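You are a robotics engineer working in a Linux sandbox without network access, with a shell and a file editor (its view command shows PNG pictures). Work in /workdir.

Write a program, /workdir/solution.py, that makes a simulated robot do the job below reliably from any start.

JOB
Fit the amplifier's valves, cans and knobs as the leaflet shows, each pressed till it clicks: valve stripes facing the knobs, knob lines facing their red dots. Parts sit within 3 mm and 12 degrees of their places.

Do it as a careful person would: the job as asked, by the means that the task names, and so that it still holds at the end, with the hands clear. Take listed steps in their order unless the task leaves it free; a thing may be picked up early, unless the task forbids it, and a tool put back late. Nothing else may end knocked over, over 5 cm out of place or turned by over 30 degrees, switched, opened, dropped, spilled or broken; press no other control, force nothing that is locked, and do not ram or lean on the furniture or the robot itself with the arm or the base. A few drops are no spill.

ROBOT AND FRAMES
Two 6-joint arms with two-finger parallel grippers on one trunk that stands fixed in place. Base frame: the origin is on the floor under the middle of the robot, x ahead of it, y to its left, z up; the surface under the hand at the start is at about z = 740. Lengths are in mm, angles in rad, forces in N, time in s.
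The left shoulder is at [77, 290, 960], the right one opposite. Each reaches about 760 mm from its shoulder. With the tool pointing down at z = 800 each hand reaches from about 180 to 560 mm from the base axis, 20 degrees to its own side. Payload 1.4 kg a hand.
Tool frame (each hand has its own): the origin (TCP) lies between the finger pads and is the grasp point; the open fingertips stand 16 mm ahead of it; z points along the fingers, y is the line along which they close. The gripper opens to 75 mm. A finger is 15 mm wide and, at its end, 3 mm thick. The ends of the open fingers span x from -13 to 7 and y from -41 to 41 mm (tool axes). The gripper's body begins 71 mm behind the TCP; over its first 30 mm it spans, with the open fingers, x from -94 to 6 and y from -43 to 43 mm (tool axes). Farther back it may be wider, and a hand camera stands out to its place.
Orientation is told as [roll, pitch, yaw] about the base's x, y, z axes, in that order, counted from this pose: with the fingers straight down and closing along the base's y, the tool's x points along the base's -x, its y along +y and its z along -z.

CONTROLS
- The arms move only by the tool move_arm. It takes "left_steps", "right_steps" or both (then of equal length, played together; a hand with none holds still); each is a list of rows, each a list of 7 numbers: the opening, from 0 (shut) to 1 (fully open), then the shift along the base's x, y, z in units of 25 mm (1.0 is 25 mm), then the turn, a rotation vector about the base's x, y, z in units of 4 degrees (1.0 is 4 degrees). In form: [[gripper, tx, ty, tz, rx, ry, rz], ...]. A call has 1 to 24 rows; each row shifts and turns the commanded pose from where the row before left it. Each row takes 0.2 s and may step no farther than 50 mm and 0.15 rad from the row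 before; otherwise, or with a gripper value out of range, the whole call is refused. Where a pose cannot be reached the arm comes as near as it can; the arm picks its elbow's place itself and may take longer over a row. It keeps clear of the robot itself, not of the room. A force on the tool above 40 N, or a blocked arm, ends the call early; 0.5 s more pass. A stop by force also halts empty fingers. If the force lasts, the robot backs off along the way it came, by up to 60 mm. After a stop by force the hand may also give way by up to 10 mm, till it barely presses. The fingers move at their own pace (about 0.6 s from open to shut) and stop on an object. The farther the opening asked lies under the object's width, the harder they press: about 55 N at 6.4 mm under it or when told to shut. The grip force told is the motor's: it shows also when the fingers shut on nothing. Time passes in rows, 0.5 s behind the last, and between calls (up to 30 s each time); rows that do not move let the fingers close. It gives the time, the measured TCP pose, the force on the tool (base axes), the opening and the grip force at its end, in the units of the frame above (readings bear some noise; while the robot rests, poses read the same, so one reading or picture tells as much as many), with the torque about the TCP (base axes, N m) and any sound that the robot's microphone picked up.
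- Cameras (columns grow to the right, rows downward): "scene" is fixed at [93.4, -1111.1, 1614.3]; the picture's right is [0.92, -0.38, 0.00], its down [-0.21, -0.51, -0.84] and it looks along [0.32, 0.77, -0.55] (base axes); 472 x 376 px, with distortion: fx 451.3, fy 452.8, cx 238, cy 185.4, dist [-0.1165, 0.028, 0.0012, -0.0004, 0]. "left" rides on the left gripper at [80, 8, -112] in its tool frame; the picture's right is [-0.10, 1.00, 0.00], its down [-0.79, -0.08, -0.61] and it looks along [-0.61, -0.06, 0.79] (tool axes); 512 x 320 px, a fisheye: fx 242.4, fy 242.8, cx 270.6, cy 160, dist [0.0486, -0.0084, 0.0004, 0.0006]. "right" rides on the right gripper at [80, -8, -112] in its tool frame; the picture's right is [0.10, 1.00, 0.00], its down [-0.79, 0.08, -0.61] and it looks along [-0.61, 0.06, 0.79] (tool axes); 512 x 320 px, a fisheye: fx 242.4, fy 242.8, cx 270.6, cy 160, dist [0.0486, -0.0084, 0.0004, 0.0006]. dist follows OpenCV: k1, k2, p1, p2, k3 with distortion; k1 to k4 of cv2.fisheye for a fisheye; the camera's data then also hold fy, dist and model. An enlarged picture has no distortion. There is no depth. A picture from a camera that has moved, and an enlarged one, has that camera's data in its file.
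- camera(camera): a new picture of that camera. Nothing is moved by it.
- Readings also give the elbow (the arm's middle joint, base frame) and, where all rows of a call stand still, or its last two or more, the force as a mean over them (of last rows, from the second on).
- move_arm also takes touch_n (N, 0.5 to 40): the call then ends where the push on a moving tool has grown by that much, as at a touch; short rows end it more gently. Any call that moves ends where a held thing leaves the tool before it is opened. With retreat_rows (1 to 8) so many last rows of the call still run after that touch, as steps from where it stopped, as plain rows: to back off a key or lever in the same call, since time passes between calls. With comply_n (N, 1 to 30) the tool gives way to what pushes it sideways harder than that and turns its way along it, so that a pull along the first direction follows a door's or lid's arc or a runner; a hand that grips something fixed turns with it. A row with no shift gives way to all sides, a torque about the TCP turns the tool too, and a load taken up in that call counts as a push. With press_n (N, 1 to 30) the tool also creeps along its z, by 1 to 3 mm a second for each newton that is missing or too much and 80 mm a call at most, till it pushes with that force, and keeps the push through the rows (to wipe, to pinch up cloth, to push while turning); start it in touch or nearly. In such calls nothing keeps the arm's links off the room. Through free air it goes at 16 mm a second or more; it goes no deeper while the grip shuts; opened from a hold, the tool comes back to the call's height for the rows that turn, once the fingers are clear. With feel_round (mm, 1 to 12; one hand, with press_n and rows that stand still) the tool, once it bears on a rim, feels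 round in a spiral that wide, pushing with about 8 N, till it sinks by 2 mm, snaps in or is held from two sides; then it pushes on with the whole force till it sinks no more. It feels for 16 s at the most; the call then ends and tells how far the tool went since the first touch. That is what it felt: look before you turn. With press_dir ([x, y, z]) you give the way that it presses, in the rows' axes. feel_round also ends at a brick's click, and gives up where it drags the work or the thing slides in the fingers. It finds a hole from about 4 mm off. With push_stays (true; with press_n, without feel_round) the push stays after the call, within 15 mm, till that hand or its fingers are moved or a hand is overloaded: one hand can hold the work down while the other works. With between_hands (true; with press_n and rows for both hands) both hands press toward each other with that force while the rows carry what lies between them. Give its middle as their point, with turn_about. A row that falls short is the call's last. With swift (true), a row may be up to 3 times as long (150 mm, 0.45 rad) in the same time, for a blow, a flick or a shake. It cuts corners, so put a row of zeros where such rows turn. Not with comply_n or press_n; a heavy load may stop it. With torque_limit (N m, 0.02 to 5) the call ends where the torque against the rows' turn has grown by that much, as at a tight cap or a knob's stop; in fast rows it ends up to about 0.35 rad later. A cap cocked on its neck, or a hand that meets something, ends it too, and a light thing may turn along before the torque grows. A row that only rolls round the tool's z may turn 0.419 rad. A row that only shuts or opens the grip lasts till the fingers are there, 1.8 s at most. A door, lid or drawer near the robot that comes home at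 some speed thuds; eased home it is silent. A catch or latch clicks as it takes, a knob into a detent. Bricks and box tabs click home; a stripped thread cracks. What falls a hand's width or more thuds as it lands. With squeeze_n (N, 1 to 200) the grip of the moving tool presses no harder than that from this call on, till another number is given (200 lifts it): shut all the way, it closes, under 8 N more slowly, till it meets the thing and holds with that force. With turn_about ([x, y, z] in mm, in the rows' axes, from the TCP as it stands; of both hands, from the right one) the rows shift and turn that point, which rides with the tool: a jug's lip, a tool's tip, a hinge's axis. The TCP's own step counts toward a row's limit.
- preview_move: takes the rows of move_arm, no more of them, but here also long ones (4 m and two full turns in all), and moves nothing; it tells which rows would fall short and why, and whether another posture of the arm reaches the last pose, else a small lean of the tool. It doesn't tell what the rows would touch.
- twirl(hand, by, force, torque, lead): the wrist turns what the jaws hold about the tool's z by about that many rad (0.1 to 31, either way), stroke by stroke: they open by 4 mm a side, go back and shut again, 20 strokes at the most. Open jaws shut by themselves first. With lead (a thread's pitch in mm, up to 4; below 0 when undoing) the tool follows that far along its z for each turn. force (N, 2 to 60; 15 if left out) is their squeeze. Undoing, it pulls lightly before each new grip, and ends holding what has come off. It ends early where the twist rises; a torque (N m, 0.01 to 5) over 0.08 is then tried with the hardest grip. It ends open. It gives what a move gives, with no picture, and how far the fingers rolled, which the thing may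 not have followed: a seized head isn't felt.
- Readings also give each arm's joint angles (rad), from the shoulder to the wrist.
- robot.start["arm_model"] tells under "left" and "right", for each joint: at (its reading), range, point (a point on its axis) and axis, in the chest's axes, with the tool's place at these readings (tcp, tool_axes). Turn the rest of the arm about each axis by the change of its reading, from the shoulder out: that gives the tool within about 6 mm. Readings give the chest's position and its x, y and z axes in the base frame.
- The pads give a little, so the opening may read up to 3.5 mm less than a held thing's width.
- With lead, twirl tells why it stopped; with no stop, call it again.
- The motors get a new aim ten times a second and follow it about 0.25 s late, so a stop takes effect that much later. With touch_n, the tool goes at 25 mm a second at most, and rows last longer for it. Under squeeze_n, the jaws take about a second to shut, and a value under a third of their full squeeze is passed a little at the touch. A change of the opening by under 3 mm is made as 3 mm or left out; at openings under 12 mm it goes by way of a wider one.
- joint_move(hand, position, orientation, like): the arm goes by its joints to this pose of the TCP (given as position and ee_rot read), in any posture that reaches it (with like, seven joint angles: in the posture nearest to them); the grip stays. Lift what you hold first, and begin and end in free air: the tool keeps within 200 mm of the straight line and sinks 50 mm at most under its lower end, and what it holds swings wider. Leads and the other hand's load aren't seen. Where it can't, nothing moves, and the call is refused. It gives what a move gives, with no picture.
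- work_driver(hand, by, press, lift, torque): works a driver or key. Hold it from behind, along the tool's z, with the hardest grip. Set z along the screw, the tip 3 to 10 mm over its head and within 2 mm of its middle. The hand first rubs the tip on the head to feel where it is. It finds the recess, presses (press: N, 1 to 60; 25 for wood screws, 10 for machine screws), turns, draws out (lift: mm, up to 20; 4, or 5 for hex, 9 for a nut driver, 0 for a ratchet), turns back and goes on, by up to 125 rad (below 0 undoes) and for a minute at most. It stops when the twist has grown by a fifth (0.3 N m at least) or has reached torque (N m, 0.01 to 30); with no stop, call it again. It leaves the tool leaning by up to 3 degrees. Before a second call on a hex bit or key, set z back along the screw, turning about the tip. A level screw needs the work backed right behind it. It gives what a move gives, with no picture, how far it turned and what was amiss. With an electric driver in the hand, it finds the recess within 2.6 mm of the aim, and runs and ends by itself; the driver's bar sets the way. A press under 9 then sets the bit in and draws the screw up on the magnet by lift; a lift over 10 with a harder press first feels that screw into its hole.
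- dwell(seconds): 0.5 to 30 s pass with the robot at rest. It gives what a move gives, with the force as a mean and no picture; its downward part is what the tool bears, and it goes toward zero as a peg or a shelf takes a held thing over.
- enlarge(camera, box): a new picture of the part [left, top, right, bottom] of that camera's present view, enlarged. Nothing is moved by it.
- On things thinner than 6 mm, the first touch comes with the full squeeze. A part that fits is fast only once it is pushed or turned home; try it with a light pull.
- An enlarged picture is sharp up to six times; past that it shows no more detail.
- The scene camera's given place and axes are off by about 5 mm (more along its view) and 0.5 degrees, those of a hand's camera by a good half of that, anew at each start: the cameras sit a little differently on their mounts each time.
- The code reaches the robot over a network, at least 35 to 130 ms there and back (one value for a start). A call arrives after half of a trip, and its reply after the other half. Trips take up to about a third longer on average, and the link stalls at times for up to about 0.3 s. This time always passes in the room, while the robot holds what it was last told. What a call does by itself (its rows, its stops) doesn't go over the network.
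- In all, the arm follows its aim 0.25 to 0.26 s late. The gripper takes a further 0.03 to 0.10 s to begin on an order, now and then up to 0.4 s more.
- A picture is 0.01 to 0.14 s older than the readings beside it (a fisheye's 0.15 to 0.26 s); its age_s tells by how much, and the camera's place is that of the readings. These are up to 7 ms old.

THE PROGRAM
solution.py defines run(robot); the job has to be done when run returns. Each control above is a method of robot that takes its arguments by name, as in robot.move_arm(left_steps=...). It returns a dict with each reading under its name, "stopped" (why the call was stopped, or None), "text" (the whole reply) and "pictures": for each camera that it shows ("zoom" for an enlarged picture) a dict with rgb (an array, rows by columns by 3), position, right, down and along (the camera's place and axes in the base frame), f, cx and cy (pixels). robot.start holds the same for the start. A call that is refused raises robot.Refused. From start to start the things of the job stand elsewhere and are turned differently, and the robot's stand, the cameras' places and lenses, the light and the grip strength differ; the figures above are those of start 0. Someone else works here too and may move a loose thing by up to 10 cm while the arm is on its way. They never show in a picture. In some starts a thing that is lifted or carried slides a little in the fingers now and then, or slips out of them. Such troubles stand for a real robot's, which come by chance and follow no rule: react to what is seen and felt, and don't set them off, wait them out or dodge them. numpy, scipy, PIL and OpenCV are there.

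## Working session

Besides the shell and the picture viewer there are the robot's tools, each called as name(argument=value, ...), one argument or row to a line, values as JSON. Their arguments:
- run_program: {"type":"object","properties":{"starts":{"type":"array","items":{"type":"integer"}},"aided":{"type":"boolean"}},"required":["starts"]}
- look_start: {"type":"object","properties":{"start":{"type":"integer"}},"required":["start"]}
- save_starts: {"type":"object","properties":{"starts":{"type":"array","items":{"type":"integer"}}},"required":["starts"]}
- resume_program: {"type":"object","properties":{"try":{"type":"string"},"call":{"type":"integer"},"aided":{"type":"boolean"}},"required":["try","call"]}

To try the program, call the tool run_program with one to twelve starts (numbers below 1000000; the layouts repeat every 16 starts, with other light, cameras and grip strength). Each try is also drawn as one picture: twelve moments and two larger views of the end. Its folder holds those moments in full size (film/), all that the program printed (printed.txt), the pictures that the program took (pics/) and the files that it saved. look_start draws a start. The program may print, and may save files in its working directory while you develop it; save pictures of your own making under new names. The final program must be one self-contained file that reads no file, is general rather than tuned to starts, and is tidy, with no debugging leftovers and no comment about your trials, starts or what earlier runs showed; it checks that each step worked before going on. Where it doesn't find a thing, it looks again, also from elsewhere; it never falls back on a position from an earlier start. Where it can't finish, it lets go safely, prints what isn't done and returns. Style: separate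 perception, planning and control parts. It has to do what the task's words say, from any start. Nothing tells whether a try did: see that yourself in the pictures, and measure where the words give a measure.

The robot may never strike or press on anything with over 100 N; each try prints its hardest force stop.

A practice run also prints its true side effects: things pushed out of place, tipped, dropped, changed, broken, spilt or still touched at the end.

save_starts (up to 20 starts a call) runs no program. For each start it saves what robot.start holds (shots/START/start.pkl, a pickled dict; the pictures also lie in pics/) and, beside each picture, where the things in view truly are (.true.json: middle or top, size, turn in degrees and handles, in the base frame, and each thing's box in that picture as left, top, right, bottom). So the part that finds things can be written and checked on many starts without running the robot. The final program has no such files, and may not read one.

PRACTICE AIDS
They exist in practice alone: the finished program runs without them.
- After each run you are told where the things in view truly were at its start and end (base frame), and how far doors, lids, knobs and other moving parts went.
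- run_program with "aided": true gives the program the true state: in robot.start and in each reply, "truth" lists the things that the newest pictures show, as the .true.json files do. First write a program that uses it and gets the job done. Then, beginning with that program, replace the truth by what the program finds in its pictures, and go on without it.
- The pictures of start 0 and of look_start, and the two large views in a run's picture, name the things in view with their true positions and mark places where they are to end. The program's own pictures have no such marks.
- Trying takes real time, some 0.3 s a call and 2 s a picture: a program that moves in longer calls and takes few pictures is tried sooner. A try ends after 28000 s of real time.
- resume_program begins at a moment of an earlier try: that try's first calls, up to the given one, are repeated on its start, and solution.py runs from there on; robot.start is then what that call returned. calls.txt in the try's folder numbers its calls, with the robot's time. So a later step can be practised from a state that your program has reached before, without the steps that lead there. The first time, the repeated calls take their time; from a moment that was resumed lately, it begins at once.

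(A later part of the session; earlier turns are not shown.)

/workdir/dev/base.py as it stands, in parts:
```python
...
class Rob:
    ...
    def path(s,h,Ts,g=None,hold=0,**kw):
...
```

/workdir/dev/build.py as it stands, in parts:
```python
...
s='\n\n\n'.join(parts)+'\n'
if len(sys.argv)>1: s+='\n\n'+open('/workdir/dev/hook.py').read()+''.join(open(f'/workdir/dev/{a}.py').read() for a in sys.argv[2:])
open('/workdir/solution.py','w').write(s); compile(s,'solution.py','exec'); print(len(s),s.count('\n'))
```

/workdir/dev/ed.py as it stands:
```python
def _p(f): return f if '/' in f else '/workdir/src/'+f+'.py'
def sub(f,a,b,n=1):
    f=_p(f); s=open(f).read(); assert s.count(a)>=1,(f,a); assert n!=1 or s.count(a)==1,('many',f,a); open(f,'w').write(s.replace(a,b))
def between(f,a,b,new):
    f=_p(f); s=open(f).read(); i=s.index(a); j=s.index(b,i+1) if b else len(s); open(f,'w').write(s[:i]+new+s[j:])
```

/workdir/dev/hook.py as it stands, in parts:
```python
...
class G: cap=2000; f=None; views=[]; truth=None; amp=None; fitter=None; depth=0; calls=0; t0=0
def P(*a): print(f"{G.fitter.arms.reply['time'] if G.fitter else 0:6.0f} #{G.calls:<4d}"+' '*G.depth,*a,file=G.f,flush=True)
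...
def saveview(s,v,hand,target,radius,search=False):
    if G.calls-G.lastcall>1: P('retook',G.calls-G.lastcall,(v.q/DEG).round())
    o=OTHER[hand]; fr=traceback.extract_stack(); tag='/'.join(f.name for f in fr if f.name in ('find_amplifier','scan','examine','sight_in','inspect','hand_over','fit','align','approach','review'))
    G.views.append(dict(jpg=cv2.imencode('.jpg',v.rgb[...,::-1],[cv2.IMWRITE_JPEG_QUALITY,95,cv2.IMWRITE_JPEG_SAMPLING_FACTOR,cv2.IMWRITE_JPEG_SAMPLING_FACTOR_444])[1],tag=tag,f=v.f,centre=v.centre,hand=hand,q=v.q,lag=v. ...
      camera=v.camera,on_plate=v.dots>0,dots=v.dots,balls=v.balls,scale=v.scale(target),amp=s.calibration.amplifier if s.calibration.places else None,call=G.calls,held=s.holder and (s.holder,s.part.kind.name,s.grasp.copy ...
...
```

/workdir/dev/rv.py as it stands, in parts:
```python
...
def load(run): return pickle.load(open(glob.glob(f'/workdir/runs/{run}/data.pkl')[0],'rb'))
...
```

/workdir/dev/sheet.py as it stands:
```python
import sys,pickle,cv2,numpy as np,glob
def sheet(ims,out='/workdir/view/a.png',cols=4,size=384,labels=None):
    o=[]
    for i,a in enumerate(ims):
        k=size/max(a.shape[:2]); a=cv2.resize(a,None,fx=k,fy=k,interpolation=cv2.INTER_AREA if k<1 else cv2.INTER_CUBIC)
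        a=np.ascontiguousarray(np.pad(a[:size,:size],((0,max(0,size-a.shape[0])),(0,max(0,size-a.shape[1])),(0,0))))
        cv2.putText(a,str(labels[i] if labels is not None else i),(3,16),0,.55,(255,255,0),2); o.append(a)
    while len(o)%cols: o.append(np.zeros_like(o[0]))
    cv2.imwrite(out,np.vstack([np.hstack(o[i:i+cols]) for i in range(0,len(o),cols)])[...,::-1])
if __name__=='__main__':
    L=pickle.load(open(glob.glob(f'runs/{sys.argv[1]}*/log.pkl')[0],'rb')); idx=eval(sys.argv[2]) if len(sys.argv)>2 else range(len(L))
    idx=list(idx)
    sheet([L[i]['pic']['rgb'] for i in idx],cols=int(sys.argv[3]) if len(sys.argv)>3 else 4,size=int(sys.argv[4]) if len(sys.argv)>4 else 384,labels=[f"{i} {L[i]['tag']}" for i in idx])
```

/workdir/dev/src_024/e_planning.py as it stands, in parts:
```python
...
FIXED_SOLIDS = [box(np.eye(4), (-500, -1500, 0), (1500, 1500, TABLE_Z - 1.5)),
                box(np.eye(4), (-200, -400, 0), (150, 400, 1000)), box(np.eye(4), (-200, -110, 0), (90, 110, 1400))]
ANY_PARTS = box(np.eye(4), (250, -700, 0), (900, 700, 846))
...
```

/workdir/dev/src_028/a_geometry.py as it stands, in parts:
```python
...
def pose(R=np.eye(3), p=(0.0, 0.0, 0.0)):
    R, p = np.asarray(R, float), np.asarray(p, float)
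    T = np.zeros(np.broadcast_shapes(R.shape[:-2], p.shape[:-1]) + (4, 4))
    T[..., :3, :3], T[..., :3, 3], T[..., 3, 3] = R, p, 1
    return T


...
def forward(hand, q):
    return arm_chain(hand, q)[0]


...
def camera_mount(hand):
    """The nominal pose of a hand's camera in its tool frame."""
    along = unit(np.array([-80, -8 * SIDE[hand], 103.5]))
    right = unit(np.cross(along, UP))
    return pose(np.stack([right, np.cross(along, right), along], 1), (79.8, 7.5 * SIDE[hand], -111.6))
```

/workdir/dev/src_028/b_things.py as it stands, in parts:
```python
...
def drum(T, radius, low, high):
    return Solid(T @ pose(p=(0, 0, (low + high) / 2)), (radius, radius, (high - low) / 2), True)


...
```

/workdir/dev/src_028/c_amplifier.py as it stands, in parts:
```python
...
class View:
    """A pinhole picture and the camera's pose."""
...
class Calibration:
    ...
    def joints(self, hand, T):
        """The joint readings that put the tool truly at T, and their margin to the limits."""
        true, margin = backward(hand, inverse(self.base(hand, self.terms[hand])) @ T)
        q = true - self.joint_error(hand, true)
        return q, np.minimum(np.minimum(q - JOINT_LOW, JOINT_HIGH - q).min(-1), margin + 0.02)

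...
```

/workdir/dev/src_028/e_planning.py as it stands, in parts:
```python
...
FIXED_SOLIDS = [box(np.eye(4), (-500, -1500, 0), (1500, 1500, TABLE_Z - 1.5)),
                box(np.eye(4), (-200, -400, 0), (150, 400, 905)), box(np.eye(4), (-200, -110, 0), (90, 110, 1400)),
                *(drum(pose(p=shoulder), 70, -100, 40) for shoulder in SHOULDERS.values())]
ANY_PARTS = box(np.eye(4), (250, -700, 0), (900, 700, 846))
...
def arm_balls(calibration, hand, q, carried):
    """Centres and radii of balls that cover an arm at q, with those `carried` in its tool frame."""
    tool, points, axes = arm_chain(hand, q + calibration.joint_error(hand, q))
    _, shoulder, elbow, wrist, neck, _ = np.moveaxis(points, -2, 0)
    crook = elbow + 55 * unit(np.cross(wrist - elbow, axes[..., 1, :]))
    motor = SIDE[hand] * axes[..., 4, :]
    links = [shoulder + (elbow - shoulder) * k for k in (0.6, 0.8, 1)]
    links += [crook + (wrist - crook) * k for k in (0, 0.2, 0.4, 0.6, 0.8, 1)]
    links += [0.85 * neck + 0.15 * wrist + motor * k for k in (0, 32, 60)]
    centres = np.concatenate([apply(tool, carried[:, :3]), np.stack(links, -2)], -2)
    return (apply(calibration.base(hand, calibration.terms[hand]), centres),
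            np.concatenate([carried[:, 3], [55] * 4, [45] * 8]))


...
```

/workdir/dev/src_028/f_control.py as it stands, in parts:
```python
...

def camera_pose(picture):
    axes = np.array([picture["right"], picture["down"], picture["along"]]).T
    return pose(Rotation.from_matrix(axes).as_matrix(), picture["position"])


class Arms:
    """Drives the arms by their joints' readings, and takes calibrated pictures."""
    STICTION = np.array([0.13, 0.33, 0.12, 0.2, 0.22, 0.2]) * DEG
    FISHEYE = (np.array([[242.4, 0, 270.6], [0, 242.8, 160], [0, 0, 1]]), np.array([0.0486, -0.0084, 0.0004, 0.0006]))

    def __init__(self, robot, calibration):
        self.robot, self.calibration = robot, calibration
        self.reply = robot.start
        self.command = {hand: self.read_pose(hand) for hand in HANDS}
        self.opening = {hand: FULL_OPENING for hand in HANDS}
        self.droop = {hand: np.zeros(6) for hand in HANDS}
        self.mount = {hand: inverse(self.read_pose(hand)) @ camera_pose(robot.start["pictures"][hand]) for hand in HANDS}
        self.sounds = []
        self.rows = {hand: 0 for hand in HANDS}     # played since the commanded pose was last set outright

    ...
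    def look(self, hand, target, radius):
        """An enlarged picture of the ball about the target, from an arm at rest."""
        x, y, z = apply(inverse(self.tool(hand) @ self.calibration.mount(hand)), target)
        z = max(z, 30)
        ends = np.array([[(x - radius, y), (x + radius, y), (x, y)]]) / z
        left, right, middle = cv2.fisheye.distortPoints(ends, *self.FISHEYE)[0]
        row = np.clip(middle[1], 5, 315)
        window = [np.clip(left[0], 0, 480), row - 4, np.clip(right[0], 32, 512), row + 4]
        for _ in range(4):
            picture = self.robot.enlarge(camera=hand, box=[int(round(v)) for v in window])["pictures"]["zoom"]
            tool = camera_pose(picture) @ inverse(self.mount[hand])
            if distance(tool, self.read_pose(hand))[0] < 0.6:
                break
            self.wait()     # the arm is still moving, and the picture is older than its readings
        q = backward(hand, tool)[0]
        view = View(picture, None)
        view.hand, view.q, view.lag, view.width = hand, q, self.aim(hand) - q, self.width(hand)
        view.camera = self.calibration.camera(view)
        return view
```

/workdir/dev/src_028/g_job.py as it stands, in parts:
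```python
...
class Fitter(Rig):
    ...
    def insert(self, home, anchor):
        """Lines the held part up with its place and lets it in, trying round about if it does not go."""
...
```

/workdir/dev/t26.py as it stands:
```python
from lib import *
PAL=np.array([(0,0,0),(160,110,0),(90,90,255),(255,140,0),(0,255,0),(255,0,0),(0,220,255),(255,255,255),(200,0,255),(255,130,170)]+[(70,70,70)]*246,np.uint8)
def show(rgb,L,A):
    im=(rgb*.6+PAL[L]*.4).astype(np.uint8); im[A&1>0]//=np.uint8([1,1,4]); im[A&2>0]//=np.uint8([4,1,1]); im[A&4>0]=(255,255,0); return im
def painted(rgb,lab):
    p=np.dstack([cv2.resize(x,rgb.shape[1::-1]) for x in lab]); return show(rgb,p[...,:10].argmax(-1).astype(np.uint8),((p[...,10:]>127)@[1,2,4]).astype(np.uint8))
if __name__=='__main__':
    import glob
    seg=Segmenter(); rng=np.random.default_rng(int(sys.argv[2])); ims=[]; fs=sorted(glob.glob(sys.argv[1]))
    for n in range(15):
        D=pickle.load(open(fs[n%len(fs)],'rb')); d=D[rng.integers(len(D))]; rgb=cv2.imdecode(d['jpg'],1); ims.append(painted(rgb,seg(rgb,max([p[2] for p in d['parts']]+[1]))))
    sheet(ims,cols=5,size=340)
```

run_program(
  starts=[75,69],
  aided=true,
)

```text
start 75: the program ran to its end; ended at 32 s after 26 calls; force stops 0; side effects: none; picture: runs/029_start75/film.png
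truly, at the start (base frame, mm): valve amplifier middle [510.0, 17.0, 796.0], turned -4.0 degrees; rectifier valve middle [595.0, 186.0, 793.0], turned -55.0 degrees; power valve middle [595.0, 254.0, 794.0], turned -110.0 degrees; power valve middle [592.0, -308.0, 794.0], turned -40.0 degrees; driver valve middle [525.0, 254.0, 781.0], turned -75.0 degrees; driver valve middle [483.0, -396.0, 755.0], turned -3.0 degrees; screening can middle [525.0, 186.0, 792.0], turned -90.0 degrees; screening can middle [608.0, -219.0, 780.0], turned -84.0 degrees; tone knob middle [435.0, 169.0, 767.0], turned -70.0 degrees; volume knob middle [537.0, -217.0, 767.0], turned 83.0 degrees; tone knob middle [423.0, -321.0, 767.0], turned -23.0 degrees; knob board middle [522.0, -274.0, 749.0], turned -90.0 degrees
truly, at the end (base frame, mm): valve amplifier middle [510.0, 17.0, 796.0], turned -4.0 degrees; rectifier valve middle [595.0, 186.0, 793.0], turned -55.0 degrees; power valve middle [595.0, 254.0, 794.0], turned -110.0 degrees; power valve middle [592.0, -308.0, 794.0], turned -40.0 degrees; driver valve middle [525.0, 254.0, 781.0], turned -75.0 degrees; driver valve middle [483.0, -396.0, 755.0], turned -3.0 degrees; screening can middle [525.0, 186.0, 792.0], turned -90.0 degrees; screening can middle [608.0, -219.0, 780.0], turned -84.0 degrees; tone knob middle [435.0, 169.0, 767.0], turned -70.0 degrees; volume knob middle [537.0, -217.0, 767.0], turned 83.0 degrees; tone knob middle [423.0, -321.0, 767.0], turned -23.0 degrees; knob board middle [522.0, -274.0, 749.0], turned -90.0 degrees
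start [ 0.47 -0.77 -0.86  0.06  0.16 -0.14]
[ 0.99 -0.1  -0.77  0.13  0.11 -0.  ] [ 0.68 -0.43 -1.17  0.16  0.12 -0.03] [0.004, -0.7, 0.169]
[ 1.   -0.22 -0.84  0.13  0.11 -0.  ] [ 0.68 -0.55 -1.25  0.16  0.12 -0.03] [0.004, -0.7, 0.169]
[ 0.84  0.57 -0.82  0.05  0.05 -0.05] [ 0.61  0.6  -0.68 -0.01  0.07 -0.03] [-0.96, 0.183, 1.116]
[ 0.84  0.57 -0.82  0.04  0.05 -0.06] [ 0.61  0.6  -0.68 -0.01  0.07 -0.04] [-0.96, 0.183, 1.116]
[ 0.35  0.41  0.22 -0.01  0.21 -0.11] [ 0.76  0.39  0.07 -0.    0.07 -0.11] [-0.465, -0.259, 1.975]
[ 0.35  0.41  0.22 -0.01  0.21 -0.1 ] [ 0.76  0.39  0.07 -0.01  0.07 -0.11] [-0.465, -0.259, 1.975]
[-0.21 -0.19 -1.12  0.18  0.05 -0.06] [-0.15 -0.23 -1.39  0.23  0.08 -0.01] [0.546, -0.178, -1.562]
[-0.21 -0.19 -1.12  0.18  0.05 -0.06] [-0.15 -0.23 -1.39  0.23  0.08 -0.01] [0.546, -0.178, -1.562]
[ 1.05 -1.1  -0.28  0.1   0.07  0.02] [ 1.15 -0.7  -0.27  0.1   0.13  0.01] [1.223, -0.489, -0.338]
[ 1.14 -1.05 -0.28  0.11  0.07  0.02] [ 1.17 -0.74 -0.36  0.1   0.13  0.01] [1.223, -0.489, -0.338]
['stopped', 'text', '1.97 times; it has an f, cx and cy of its own', 'truth', 'pictures']

start 69: the program ran to its end; ended at 33 s after 26 calls; force stops 0; side effects: none; picture: runs/029_start69/film.png
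truly, at the start (base frame, mm): valve amplifier middle [496.0, 12.0, 796.0], turned 173.0 degrees; rectifier valve middle [564.0, 186.0, 793.0], turned -73.0 degrees; power valve middle [585.0, 250.0, 794.0], turned -128.0 degrees; power valve middle [356.0, -257.0, 755.0], turned -89.0 degrees; driver valve middle [519.0, 272.0, 781.0], turned -93.0 degrees; driver valve middle [545.0, -404.0, 755.0], turned -178.0 degrees; screening can middle [427.0, 227.0, 780.0], turned -103.0 degrees; screening can middle [525.0, -246.0, 792.0], turned -90.0 degrees; tone knob middle [445.0, 287.0, 767.0], turned -69.0 degrees; volume knob middle [582.0, -255.0, 767.0], turned -96.0 degrees; tone knob middle [471.0, -402.0, 749.0], turned -96.0 degrees; valve board middle [508.0, 240.0, 749.0], turned -108.0 degrees; knob board middle [525.0, -280.0, 749.0], turned -90.0 degrees
truly, at the end (base frame, mm): valve amplifier middle [496.0, 12.0, 796.0], turned 173.0 degrees; rectifier valve middle [564.0, 186.0, 793.0], turned -73.0 degrees; power valve middle [585.0, 250.0, 794.0], turned -128.0 degrees; power valve middle [356.0, -257.0, 755.0], turned -89.0 degrees; driver valve middle [519.0, 272.0, 781.0], turned -93.0 degrees; driver valve middle [545.0, -404.0, 755.0], turned -178.0 degrees; screening can middle [427.0, 227.0, 780.0], turned -103.0 degrees; screening can middle [525.0, -246.0, 792.0], turned -90.0 degrees; tone knob middle [445.0, 287.0, 767.0], turned -69.0 degrees; volume knob middle [582.0, -255.0, 767.0], turned -96.0 degrees; tone knob middle [471.0, -402.0, 749.0], turned -96.0 degrees; knob board middle [525.0, -280.0, 749.0], turned -90.0 degrees
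start [-0.41  0.16 -0.06  0.01  0.09 -0.1 ]
[-0.48 -0.21  0.07 -0.04  0.09 -0.08] [-0.56 -0.3  -0.18  0.11  0.11 -0.12] [-0.005, -0.696, 0.18]
[-0.47 -0.11  0.04 -0.03  0.09 -0.08] [-0.56 -0.3  -0.18  0.11  0.11 -0.12] [-0.005, -0.696, 0.18]
[-0.   -0.98 -0.08  0.09 -0.   -0.06] [-0.12 -0.93 -0.28  0.08 -0.01 -0.13] [-0.963, 0.19, 1.112]
[-0.   -0.98 -0.08  0.09 -0.   -0.07] [-0.12 -0.93 -0.28  0.07 -0.01 -0.14] [-0.963, 0.19, 1.112]
[ 0.39 -0.45 -0.61  0.14  0.01 -0.14] [ 0.06 -0.65 -0.66  0.18  0.04 -0.16] [-0.464, -0.258, 1.979]
[ 0.37 -0.4  -0.53  0.14  0.01 -0.14] [ 0.06 -0.65 -0.66  0.18  0.04 -0.16] [-0.464, -0.258, 1.979]
[ 0.56  0.2   0.32  0.07  0.14 -0.07] [0.83 0.07 0.05 0.05 0.17 0.04] [0.546, -0.178, -1.568]
[ 0.56  0.2   0.32  0.07  0.14 -0.07] [ 0.78  0.13 -0.19  0.16  0.12  0.01] [0.546, -0.178, -1.568]
[ 0.08  0.25 -0.15  0.08  0.13 -0.15] [ 0.35  0.43 -0.1  -0.    0.17 -0.16] [1.224, -0.487, -0.332]
[ 0.16  0.3  -0.15  0.09  0.12 -0.15] [ 0.35  0.43 -0.1  -0.    0.16 -0.16] [1.224, -0.487, -0.332]
['stopped', 'text', '1.97 times; it has an f, cx and cy of its own', 'truth', 'pictures']
```

```bash
cd /workdir/dev && cat > t52.py <<'E'
from lib import *
Q=np.array(([30.4,14.6,85.4,79.6,89.7,30.3],[-10,10,110,20,90,0],[-20,25,90,24,48,66],[0,20,100,40,113,106],[-30,25,80,51,67,-112],[-30,10,100,0,120,-50]))*DEG
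R=(forward('left',Q)@camera_mount('left'))[:,:3,:3]
for X in ([[.47,-.77,-.86],[.85,-.3,-1],[.72,.58,-.75],[.55,.4,.15],[-.18,-.2,-1.25],[1.1,-.9,-.3]],[[-.41,.16,-.06],[-.52,-.25,-.05],[-.06,-.95,-.18],[.22,-.55,-.63],[.7,.15,.18],[.22,.35,-.12]]):
    X=np.array(X); print((R@X[...,None])[...,0])
    A=np.concatenate([np.swapaxes(R,1,2),np.tile(np.eye(3),(6,1,1))],2).reshape(-1,6); x=np.linalg.lstsq(A,X.ravel(),rcond=None)[0]; print('fit',x,(A@x-X.ravel()).std())
E
python t52.py; python - <<'E'
import pickle
s=pickle.load(open('/workdir/shots/11/start.pkl','rb')); print(s['text'][:1500])
E
```

```text
[[-1.08  0.58  0.2 ]
 [-1.12  0.75 -0.03]
 [-1.04  0.58 -0.06]
 [-0.66  0.23  0.01]
 [-0.53  1.05  0.51]
 [-0.88  1.03  0.52]]
fit [-0.71  0.63  0.29  0.22 -0.3  -0.18] 0.14425744788092068
[[ 0.05 -0.42  0.15]
 [-0.05 -0.51 -0.27]
 [-0.09 -0.96 -0.1 ]
 [-0.   -0.84 -0.2 ]
 [ 0.6  -0.24  0.36]
 [-0.02 -0.23  0.36]]
fit [ 0.22 -0.66  0.21  0.31 -0.35 -0.1 ] 0.09716958991824391
time: 0.0
left_position: [320.1, 230.8, 990.6]
left_ee_rot: [0.002, 0.0, -0.002]
left_ft_force: [-0.3, 0.5, -0.5]
left_wrist_torque: [0.02, 0.03, -0.03]
left_gripper_width: 75.0
left_gripper_force: 0.0
left_joint angles: [0.225, 0.152, 0.0, 1.62, 1.37, 1.573, 0.223]
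left_elbow: [118.0, 287.0, 1220.9]
right_position: [286.3, -426.5, 1008.3]
right_ee_rot: [-0.012, -0.002, -0.004]
right_ft_force: [0.0, 0.1, 0.4]
right_wrist_torque: [-0.01, 0.0, -0.02]
right_gripper_width: 75.0
right_gripper_force: 0.1
right_joint angles: [-0.433, 0.098, 0.0, 1.609, 1.428, 1.581, -0.429]
right_elbow: [101.9, -318.9, 1222.9]
chest position: [0.2, -0.1, 960.0]
chest axes: [[1.0, 0.0, 0.0], [0.0, 1.0, 0.0], [0.0, 0.0, 1.0]]
```

```bash
cd /workdir && python - <<'E'
import sys; sys.path.insert(0,'dev')
from ed import *
sub('e_planning','''box(np.eye(4), (-200, -400, 0), (150, 400, 905)), box(np.eye(4), (-200, -110, 0), (90, 110, 1400)),
                *(drum(pose(p=shoulder), 70, -100, 40) for shoulder in SHOULDERS.values())]''','''box(np.eye(4), (-200, -400, 0), (150, 400, 1000)), box(np.eye(4), (-200, -110, 0), (90, 110, 1400))]''')
sub('e_planning','for k in (0.6, 0.8, 1)]','for k in (0.82, 1)]')
sub('e_planning','[55] * 4, [45] * 8','[55] * 3, [45] * 8')
between('f_control','        for _ in range(4):\n            picture','        view = View(','''        picture = self.robot.enlarge(camera=hand, box=[int(round(v)) for v in window])["pictures"]["zoom"]
        q = self.joints(hand)
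''')
sub('f_control',', from an arm at rest."""','."""')
between('f_control','def camera_pose(','class Arms','')
between('f_control','        self.mount = {','        self.sounds = []','')
sub('/workdir/dev/hook.py',"    if G.calls-G.lastcall>1: P('retook',G.calls-G.lastcall,(v.q/DEG).round())\n","")
E
cd dev && python rv.py 028_start69 "range(0,24)" 6 290 p
```

```text
(no output)
```

View /workdir/view/a.png

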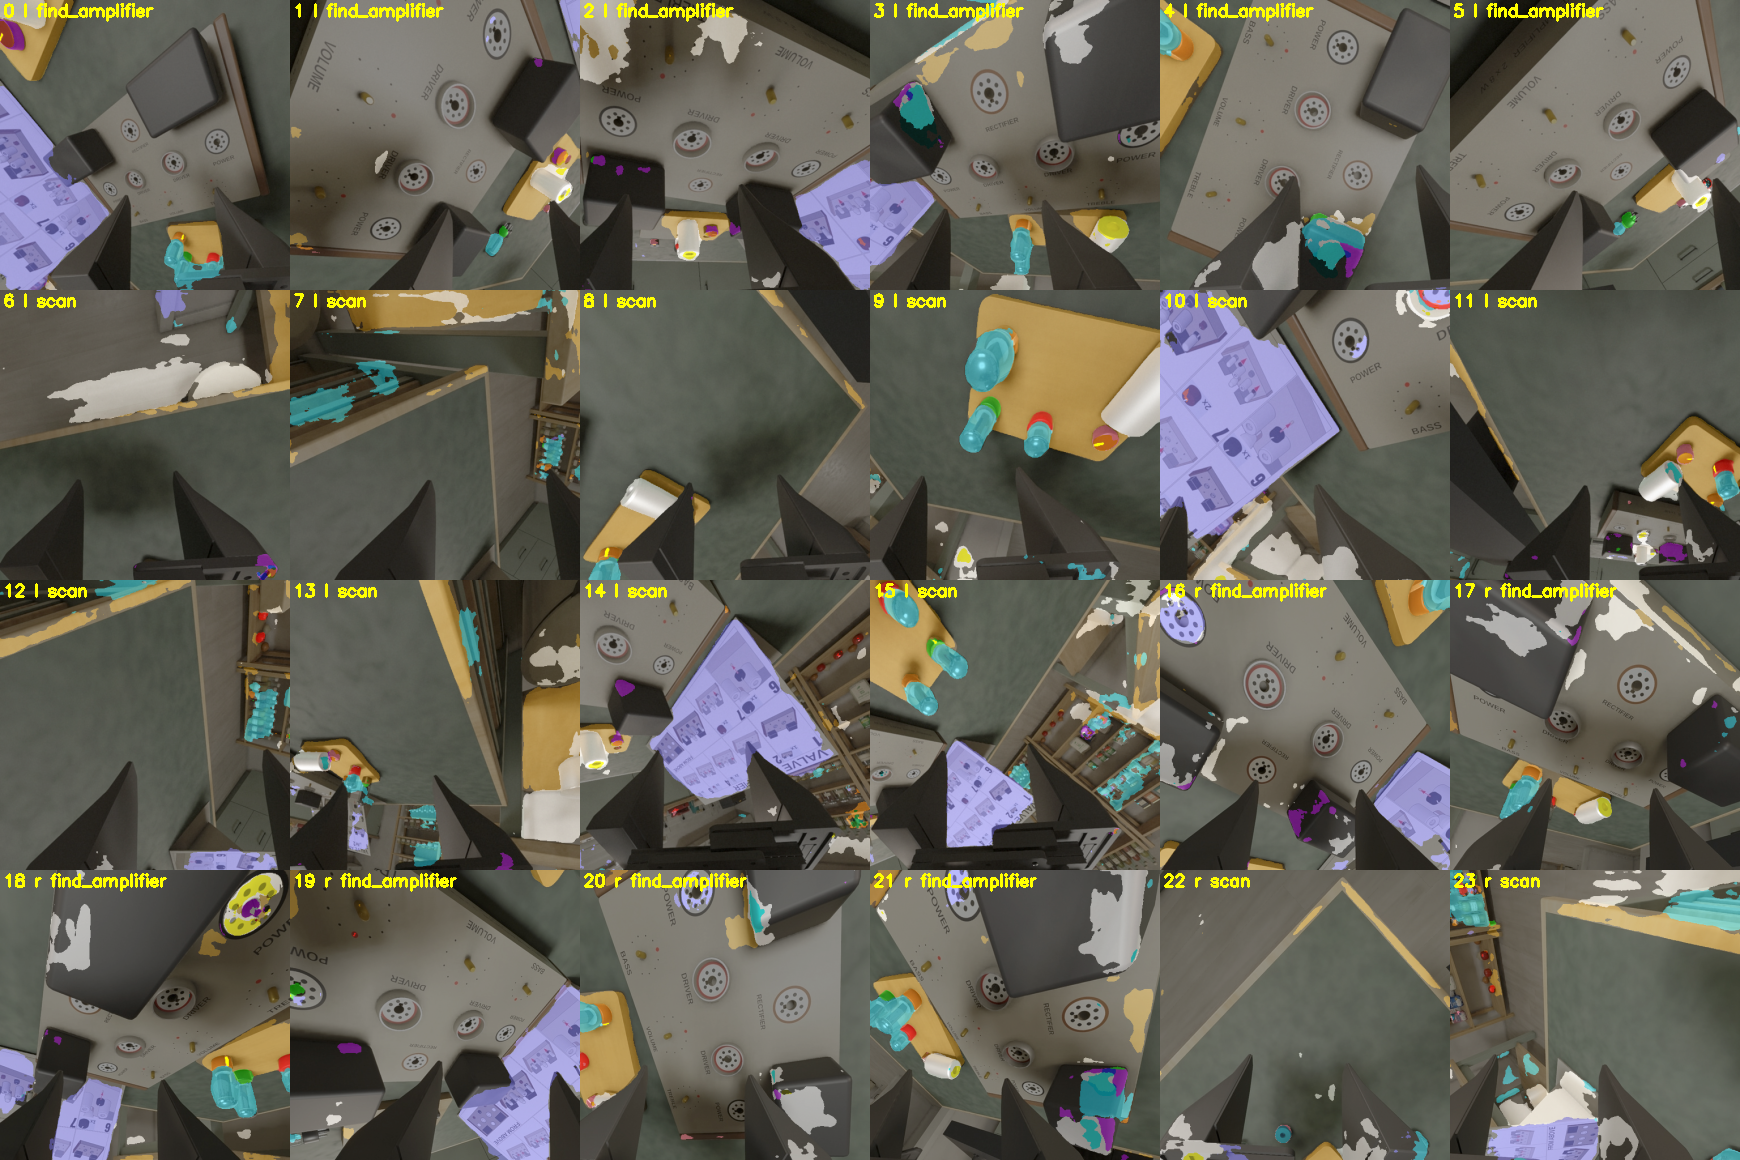

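```bash
cd /workdir; wc -l src/*
```

```text
    16 src/0_head.py
   164 src/a_geometry.py
   149 src/b_things.py
   299 src/c_amplifier.py
   404 src/d_parts.py
   122 src/d_scene.py
   535 src/e_planning.py
   156 src/f_control.py
   537 src/g_job.py
   552 src/z_weights.py
  2934 total
```

```bash
cd /workdir; cat src/0_head.py src/a_geometry.py src/b_things.py
```

```text
"""Fits the valves, screening cans and knobs of a valve amplifier with two arms."""

import base64
import functools
import io
import itertools
import lzma
from dataclasses import dataclass, field

import cv2
import numpy as np
from scipy import ndimage
from scipy.optimize import least_squares
from scipy.spatial.transform import Rotation


# ======================================================================================
# Geometry and kinematics (mm, rad, base frame; a pose is a 4 x 4 matrix)
# ======================================================================================

HANDS = ("left", "right")
SIDE = {"left": 1.0, "right": -1.0}
OTHER = {"left": "right", "right": "left"}
SHOULDERS = {hand: np.array([60, 300 * side, 960]) for hand, side in SIDE.items()}
UP = np.array([0.0, 0.0, 1.0])
TOOL_DOWN = np.diag([-1.0, 1.0, -1.0])
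FULL_OPENING = 75.0
PAD = np.array([1.0, 0.0, 6.0])  # the point of the tool frame midway between the pads' middles
JOINT_LOW = np.array([-2.583, -1.536, 0.035, -1.536, 0.035, -2.059])
JOINT_HIGH = np.array([3.019, 2.059, 3.054, 1.536, 3.107, 2.059])
JOINT_STIFFNESS = np.array([80.0, 80.0, 80.0, 10.0, 10.0, 10.0])  # N m / rad
DEG = np.pi / 180


def turn(axis, angle):
    """Rotation matrices about the coordinate axis 0, 1 or 2."""
    angle = np.asarray(angle, float)
    i, j = (axis + 1) % 3, (axis + 2) % 3
    R = np.zeros(angle.shape + (3, 3))
    R[..., axis, axis] = 1
    R[..., i, i] = R[..., j, j] = np.cos(angle)
    R[..., j, i] = np.sin(angle)
    R[..., i, j] = -R[..., j, i]
    return R


def rotation(vector):
    return cv2.Rodrigues(np.asarray(vector, float))[0]


def rotation_vector(R):
    return Rotation.from_matrix(R).as_rotvec()


def pose(R=np.eye(3), p=(0.0, 0.0, 0.0)):
    R, p = np.asarray(R, float), np.asarray(p, float)
    T = np.zeros(np.broadcast_shapes(R.shape[:-2], p.shape[:-1]) + (4, 4))
    T[..., :3, :3], T[..., :3, 3], T[..., 3, 3] = R, p, 1
    return T


def inverse(T):
    R = np.swapaxes(T[..., :3, :3], -1, -2)
    return pose(R, -(R @ T[..., :3, 3:])[..., 0])


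def apply(T, points):
    """Points moved by a pose, or by each of several poses."""
    points = np.asarray(points, float)
    if points.ndim == 1:
        return T[..., :3, :3] @ points + T[..., :3, 3]
    return points @ np.swapaxes(T[..., :3, :3], -1, -2) + T[..., None, :3, 3]


def shifted(T, by):
    return pose(T[..., :3, :3], T[..., :3, 3] + by)


def nudged(T, x):
    """T shifted by x[:3] and turned by x[3:] along its own axes."""
    return T @ pose(rotation(x[3:6]), x[:3])


def difference(A, B):
    """The nudge that takes A to B."""
    D = inverse(A) @ B
    return np.concatenate([D[..., :3, 3], rotation_vector(D[..., :3, :3])], -1)


def distance(A, B):
    """Shift and turn between two poses."""
    d = difference(A, B)
    return np.linalg.norm(d[..., :3], axis=-1), np.linalg.norm(d[..., 3:], axis=-1)


def straight(A, B, step, step_turn=0.1):
    """Evenly spaced poses after A up to B."""
    far, angle = distance(A, B)
    count = max(1, int(np.ceil(max(far / step, angle / step_turn))))
    d = difference(A, B)
    return np.array([nudged(A, d * k / count) for k in range(1, count + 1)])


def unit(v):
    return v / np.maximum(np.linalg.norm(v, axis=-1, keepdims=True), 1e-9)


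def wrapped(angle):
    return (angle + np.pi) % (2 * np.pi) - np.pi


def along_axis(axis, origin, toward=(1.0, 0.01, 0.02)):
    """A pose with its z along axis and its x as near to `toward` as can be."""
    z = unit(np.asarray(axis, float))
    y = unit(np.cross(z, toward))
    return pose(np.stack([np.cross(y, z), y, z], -1), origin)


def arm_chain(hand, q):
    """Tool pose, joint origins and joint axes at the joint angles q (..., 6)."""
    s = SIDE[hand]
    q = np.asarray(q, float)
    turret = turn(2, -s * q[..., 0])
    upper = turret @ turn(1, q[..., 1])
    fore = upper @ turn(1, q[..., 2] - np.pi / 2)
    wrist = fore @ turn(1, q[..., 3])
    neck = wrist @ turn(2, s * (q[..., 4] - np.pi / 2))
    flange = neck @ turn(0, -s * q[..., 5])
    points = [np.broadcast_to(SHOULDERS[hand], q.shape[:-1] + (3,))]
    for R, link in ((turret, (20, 0, 0)), (upper, (0, 0, 264)), (fore, (245, 0, 60)),
                    (wrist, (74, 0, 0)), (neck, (0, 0, 0))):
        points.append(points[-1] + R @ np.array(link, float))
    pitch = turret[..., 1]
    axes = [-s * turret[..., 2], pitch, pitch, pitch, s * wrist[..., 2], -s * neck[..., 0]]
    tool = pose(flange @ turn(1, np.pi / 2), points[-1] + flange @ np.array([166.3, 0, -44]))
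    return tool, np.stack(points, -2), np.stack(axes, -2)


def forward(hand, q):
    return arm_chain(hand, q)[0]


def backward(hand, T):
    """Joint angles for tool poses, and how far they keep from the limits and from a straight elbow, which sways."""
    s = SIDE[hand]
    R = T[..., :3, :3]
    wrist = T[..., :3, 3] - R @ np.array([44, 0, 166.3]) - SHOULDERS[hand]
    heading = np.arctan2(wrist[..., 1], wrist[..., 0])
    R = turn(2, -heading) @ R
    pitch = wrapped(np.arctan2(-R[..., 2, 2], R[..., 0, 2]) - np.pi / 2) + np.pi / 2
    swing = np.arcsin(np.clip(R[..., 1, 2], -1, 1))
    top = np.sin(pitch)[..., None] * R[..., 0, :] + np.cos(pitch)[..., None] * R[..., 2, :]
    roll = np.arctan2(top[..., 1], -top[..., 0])
    out = np.hypot(wrist[..., 0], wrist[..., 1]) - 20 - 74 * np.cos(pitch)
    high = wrist[..., 2] + 74 * np.sin(pitch)
    reach, upper, fore = np.hypot(out, high), 264.0, np.hypot(245, 60)
    lead = np.arccos(np.clip((upper**2 + reach**2 - fore**2) / (2 * upper * reach), -1, 1))
    bend = np.arccos(np.clip((reach**2 - upper**2 - fore**2) / (2 * upper * fore), -1, 1))
    shoulder = np.arctan2(out, high) - lead
    elbow = bend + np.arctan2(60, 245)
    q = np.stack([-s * heading, shoulder, elbow, pitch - shoulder - elbow + np.pi / 2,
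                  np.pi / 2 + s * swing, -s * roll], -1)
    margin = np.minimum(np.minimum(q - JOINT_LOW, JOINT_HIGH - q).min(-1), (bend - 0.38) / 2)
    return q, margin


def sag(hand, q):
    """How far each joint bends under the arm's own weight."""
    tool, points, axes = arm_chain(hand, q)
    lever = apply(tool, (-42, 0, -150))[..., None, :] - points
    return np.sum(np.cross(lever, -UP) * axes, -1) * np.array([0, 1.3, 0, 7.1, 26, 10]) * DEG / 1000


def camera_mount(hand):
    """The nominal pose of a hand's camera in its tool frame."""
    along = unit(np.array([-80, -8 * SIDE[hand], 103.5]))
    right = unit(np.cross(along, UP))
    return pose(np.stack([right, np.cross(along, right), along], 1), (79.8, 7.5 * SIDE[hand], -111.6))


# ======================================================================================
# The things of the job
# ======================================================================================

TABLE_Z = 740.0
BOARD_Z = 758.0
PLATE_Z = 795.0
SOCKETS = ((0, 62), (-108, -4), (108, -4), (-40, -6), (40, -6))
DIALS = ((0, -68, 21), (-82, -70, 16.5), (82, -70, 16.5))


# What the segmenter tells apart: ten exclusive classes, then three features.
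_, BOARD, LEAFLET, BROWN_BASE, BLACK_BASE, RED_BASE, GLASS, METAL, BLACK_KNOB, RED_KNOB, TOP, BOTTOM, MARK = range(13)


@dataclass(eq=False)
class Kind:
    """A turned part. Its z is its axis, with z = 0 at the face that sits on the plate,
    and its x points to its stripe or line."""
    name: str
    label: int          # the class of its first piece; a second one is glass
    pieces: tuple       # the profile of each convex piece, as rows of radius and height
    drums: tuple        # (radius, from height, to height) of cylinders that enclose it
    grips: tuple        # heights at which the fingers may hold it
    places: tuple       # where it belongs on the plate
    facing: float       # where its x must point on the plate, or None
    rim: float          # its height above the seat when it stands on what it should go on
    hover: float        # from this height it is clear of all that it goes on

    @property
    def top(self):
        return self.drums[-1][2]

    @property
    def middle(self):
        return np.array([0, 0, self.top / 2])

    @property
    def width(self):
        return 2 * max(radius for radius, _, _ in self.drums)

    @property
    def is_valve(self):
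        return len(self.pieces) > 1

    def width_at(self, height):
        radii, heights = np.vstack(self.pieces).T
        return 2 * np.max([np.interp(height + d, heights, radii) for d in (-5, 0, 5)], 0)


def valve(name, label, base, bulb, grips, places, hover):
    bulb = np.array(bulb, float)
    return Kind(name, label, (np.array([(15, 0), (15, base)], float), bulb),
                ((10, -14, 0), (15.3, 0, base), (bulb[:, 0].max(), base, bulb[-1, 1])),
                grips, places, -np.pi / 2, 14, hover)


def knob(name, label, radius, places):
    profile = np.array([(radius, 0), (radius, 17), (radius - 1, 18)], float)
    return Kind(name, label, (profile,), ((radius, 0, 18),), (5, 9, 13), places, np.pi / 2, 12, 17)


RECTIFIER = valve("rectifier valve", BROWN_BASE, 20,
                  [(13.5, 20), (19.5, 42), (19.5, 52), (14.3, 75), (10, 81), (5, 83.4), (0, 84)], (10, 47), SOCKETS[:1], 16)
POWER = valve("power valve", BLACK_BASE, 20,
              [(14.7, 23), (14.7, 72), (12.7, 79), (7.4, 84.1), (0, 86)], (10, 34, 62), SOCKETS[1:3], 16)
DRIVER = valve("driver valve", RED_BASE, 18,
               [(13.5, 21), (13.5, 48), (11.7, 54), (6.8, 58.4), (0, 60)], (9, 29, 41), SOCKETS[3:], 26)
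CAN = Kind("screening can", METAL, (np.array([(22, 0), (22, 66), (20, 69)], float),), ((22, 0, 69),),
           (12, 34, 55), SOCKETS[3:], None, 10, 63)
VOLUME = knob("volume knob", BLACK_KNOB, 17, (DIALS[0][:2],))
TONE = knob("tone knob", RED_KNOB, 12.5, (DIALS[1][:2], DIALS[2][:2]))
KINDS = (RECTIFIER, POWER, DRIVER, CAN, VOLUME, TONE)


@dataclass(eq=False)
class Part:
    kind: Kind
    pose: np.ndarray
    odds: np.ndarray = field(default_factory=lambda: np.full(360, 1 / 360))  # of its mark, by degree from its x

    @property
    def middle(self):
        return apply(self.pose, self.kind.middle)

    @property
    def lying(self):
        return abs(self.pose[2, 2]) < 0.9

    def oriented(self, within=10):
        """Whether its mark, if it has one, is known to be within so many degrees of its x."""
        return self.kind.facing is None or self.odds[np.arange(-within, within + 1)].sum() > 0.9

    def may_have_rolled(self, degrees):
        self.odds = ndimage.gaussian_filter1d(self.odds, degrees, mode="wrap")


@dataclass(eq=False)
class Solid:
    """A box, or a cylinder about its z, given by its middle and its half sizes."""
    pose: np.ndarray
    half: tuple
    round: bool = False

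    def distance(self, points):
        x, y, z = np.abs(np.tensordot(self.pose[:3, :3].T, points - self.pose[:3, 3], (1, -1)))
        gaps = [np.hypot(x, y) - self.half[0]] if self.round else [x - self.half[0], y - self.half[1]]
        gaps.append(z - self.half[2])
        return np.sqrt(sum(np.maximum(gap, 0)**2 for gap in gaps)) + np.minimum(np.max(gaps, 0), 0)


def box(T, low, high):
    low, high = np.array(low, float), np.array(high, float)
    return Solid(T @ pose(p=(low + high) / 2), (high - low) / 2)


def drum(T, radius, low, high):
    return Solid(T @ pose(p=(0, 0, (low + high) / 2)), (radius, radius, (high - low) / 2), True)


def part_solids(kind, T):
    return [drum(T, *size) for size in kind.drums]


def amplifier_solids(T):
    solids = [box(T, (-152, -101, -55), (152, 101, 0))]
    solids += [box(T, (x - 39, 37, 0), (x + 39, 97, 58)) for x in (-92.5, 92.5)]
    solids += [drum(T @ pose(p=(x, y, 0)), 19, 0, 10) for x, y in DRIVER.places]
    return solids + [drum(T @ pose(p=(x, y, 0)), 4, 0, 15) for x, y, _ in DIALS]


def board_solid(T):
    return box(T, (-65, -100, -18), (65, 100, 0))


def leaflet_sheet(T):
    """The pose of the middle of the leaflet's leaning sheet, from that of its foot."""
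    return T @ pose(turn(0, -np.arctan2(134, 265)), (0, -29.5, 132.5))


def leaflet_solid(T):
    return box(leaflet_sheet(T), (-211, -1, -149), (211, 14, 150))


def seat(kind, place, amplifier):
    """The pose of a part that is home."""
    return amplifier @ pose(turn(2, kind.facing or 0.0), (*place, 0))
```

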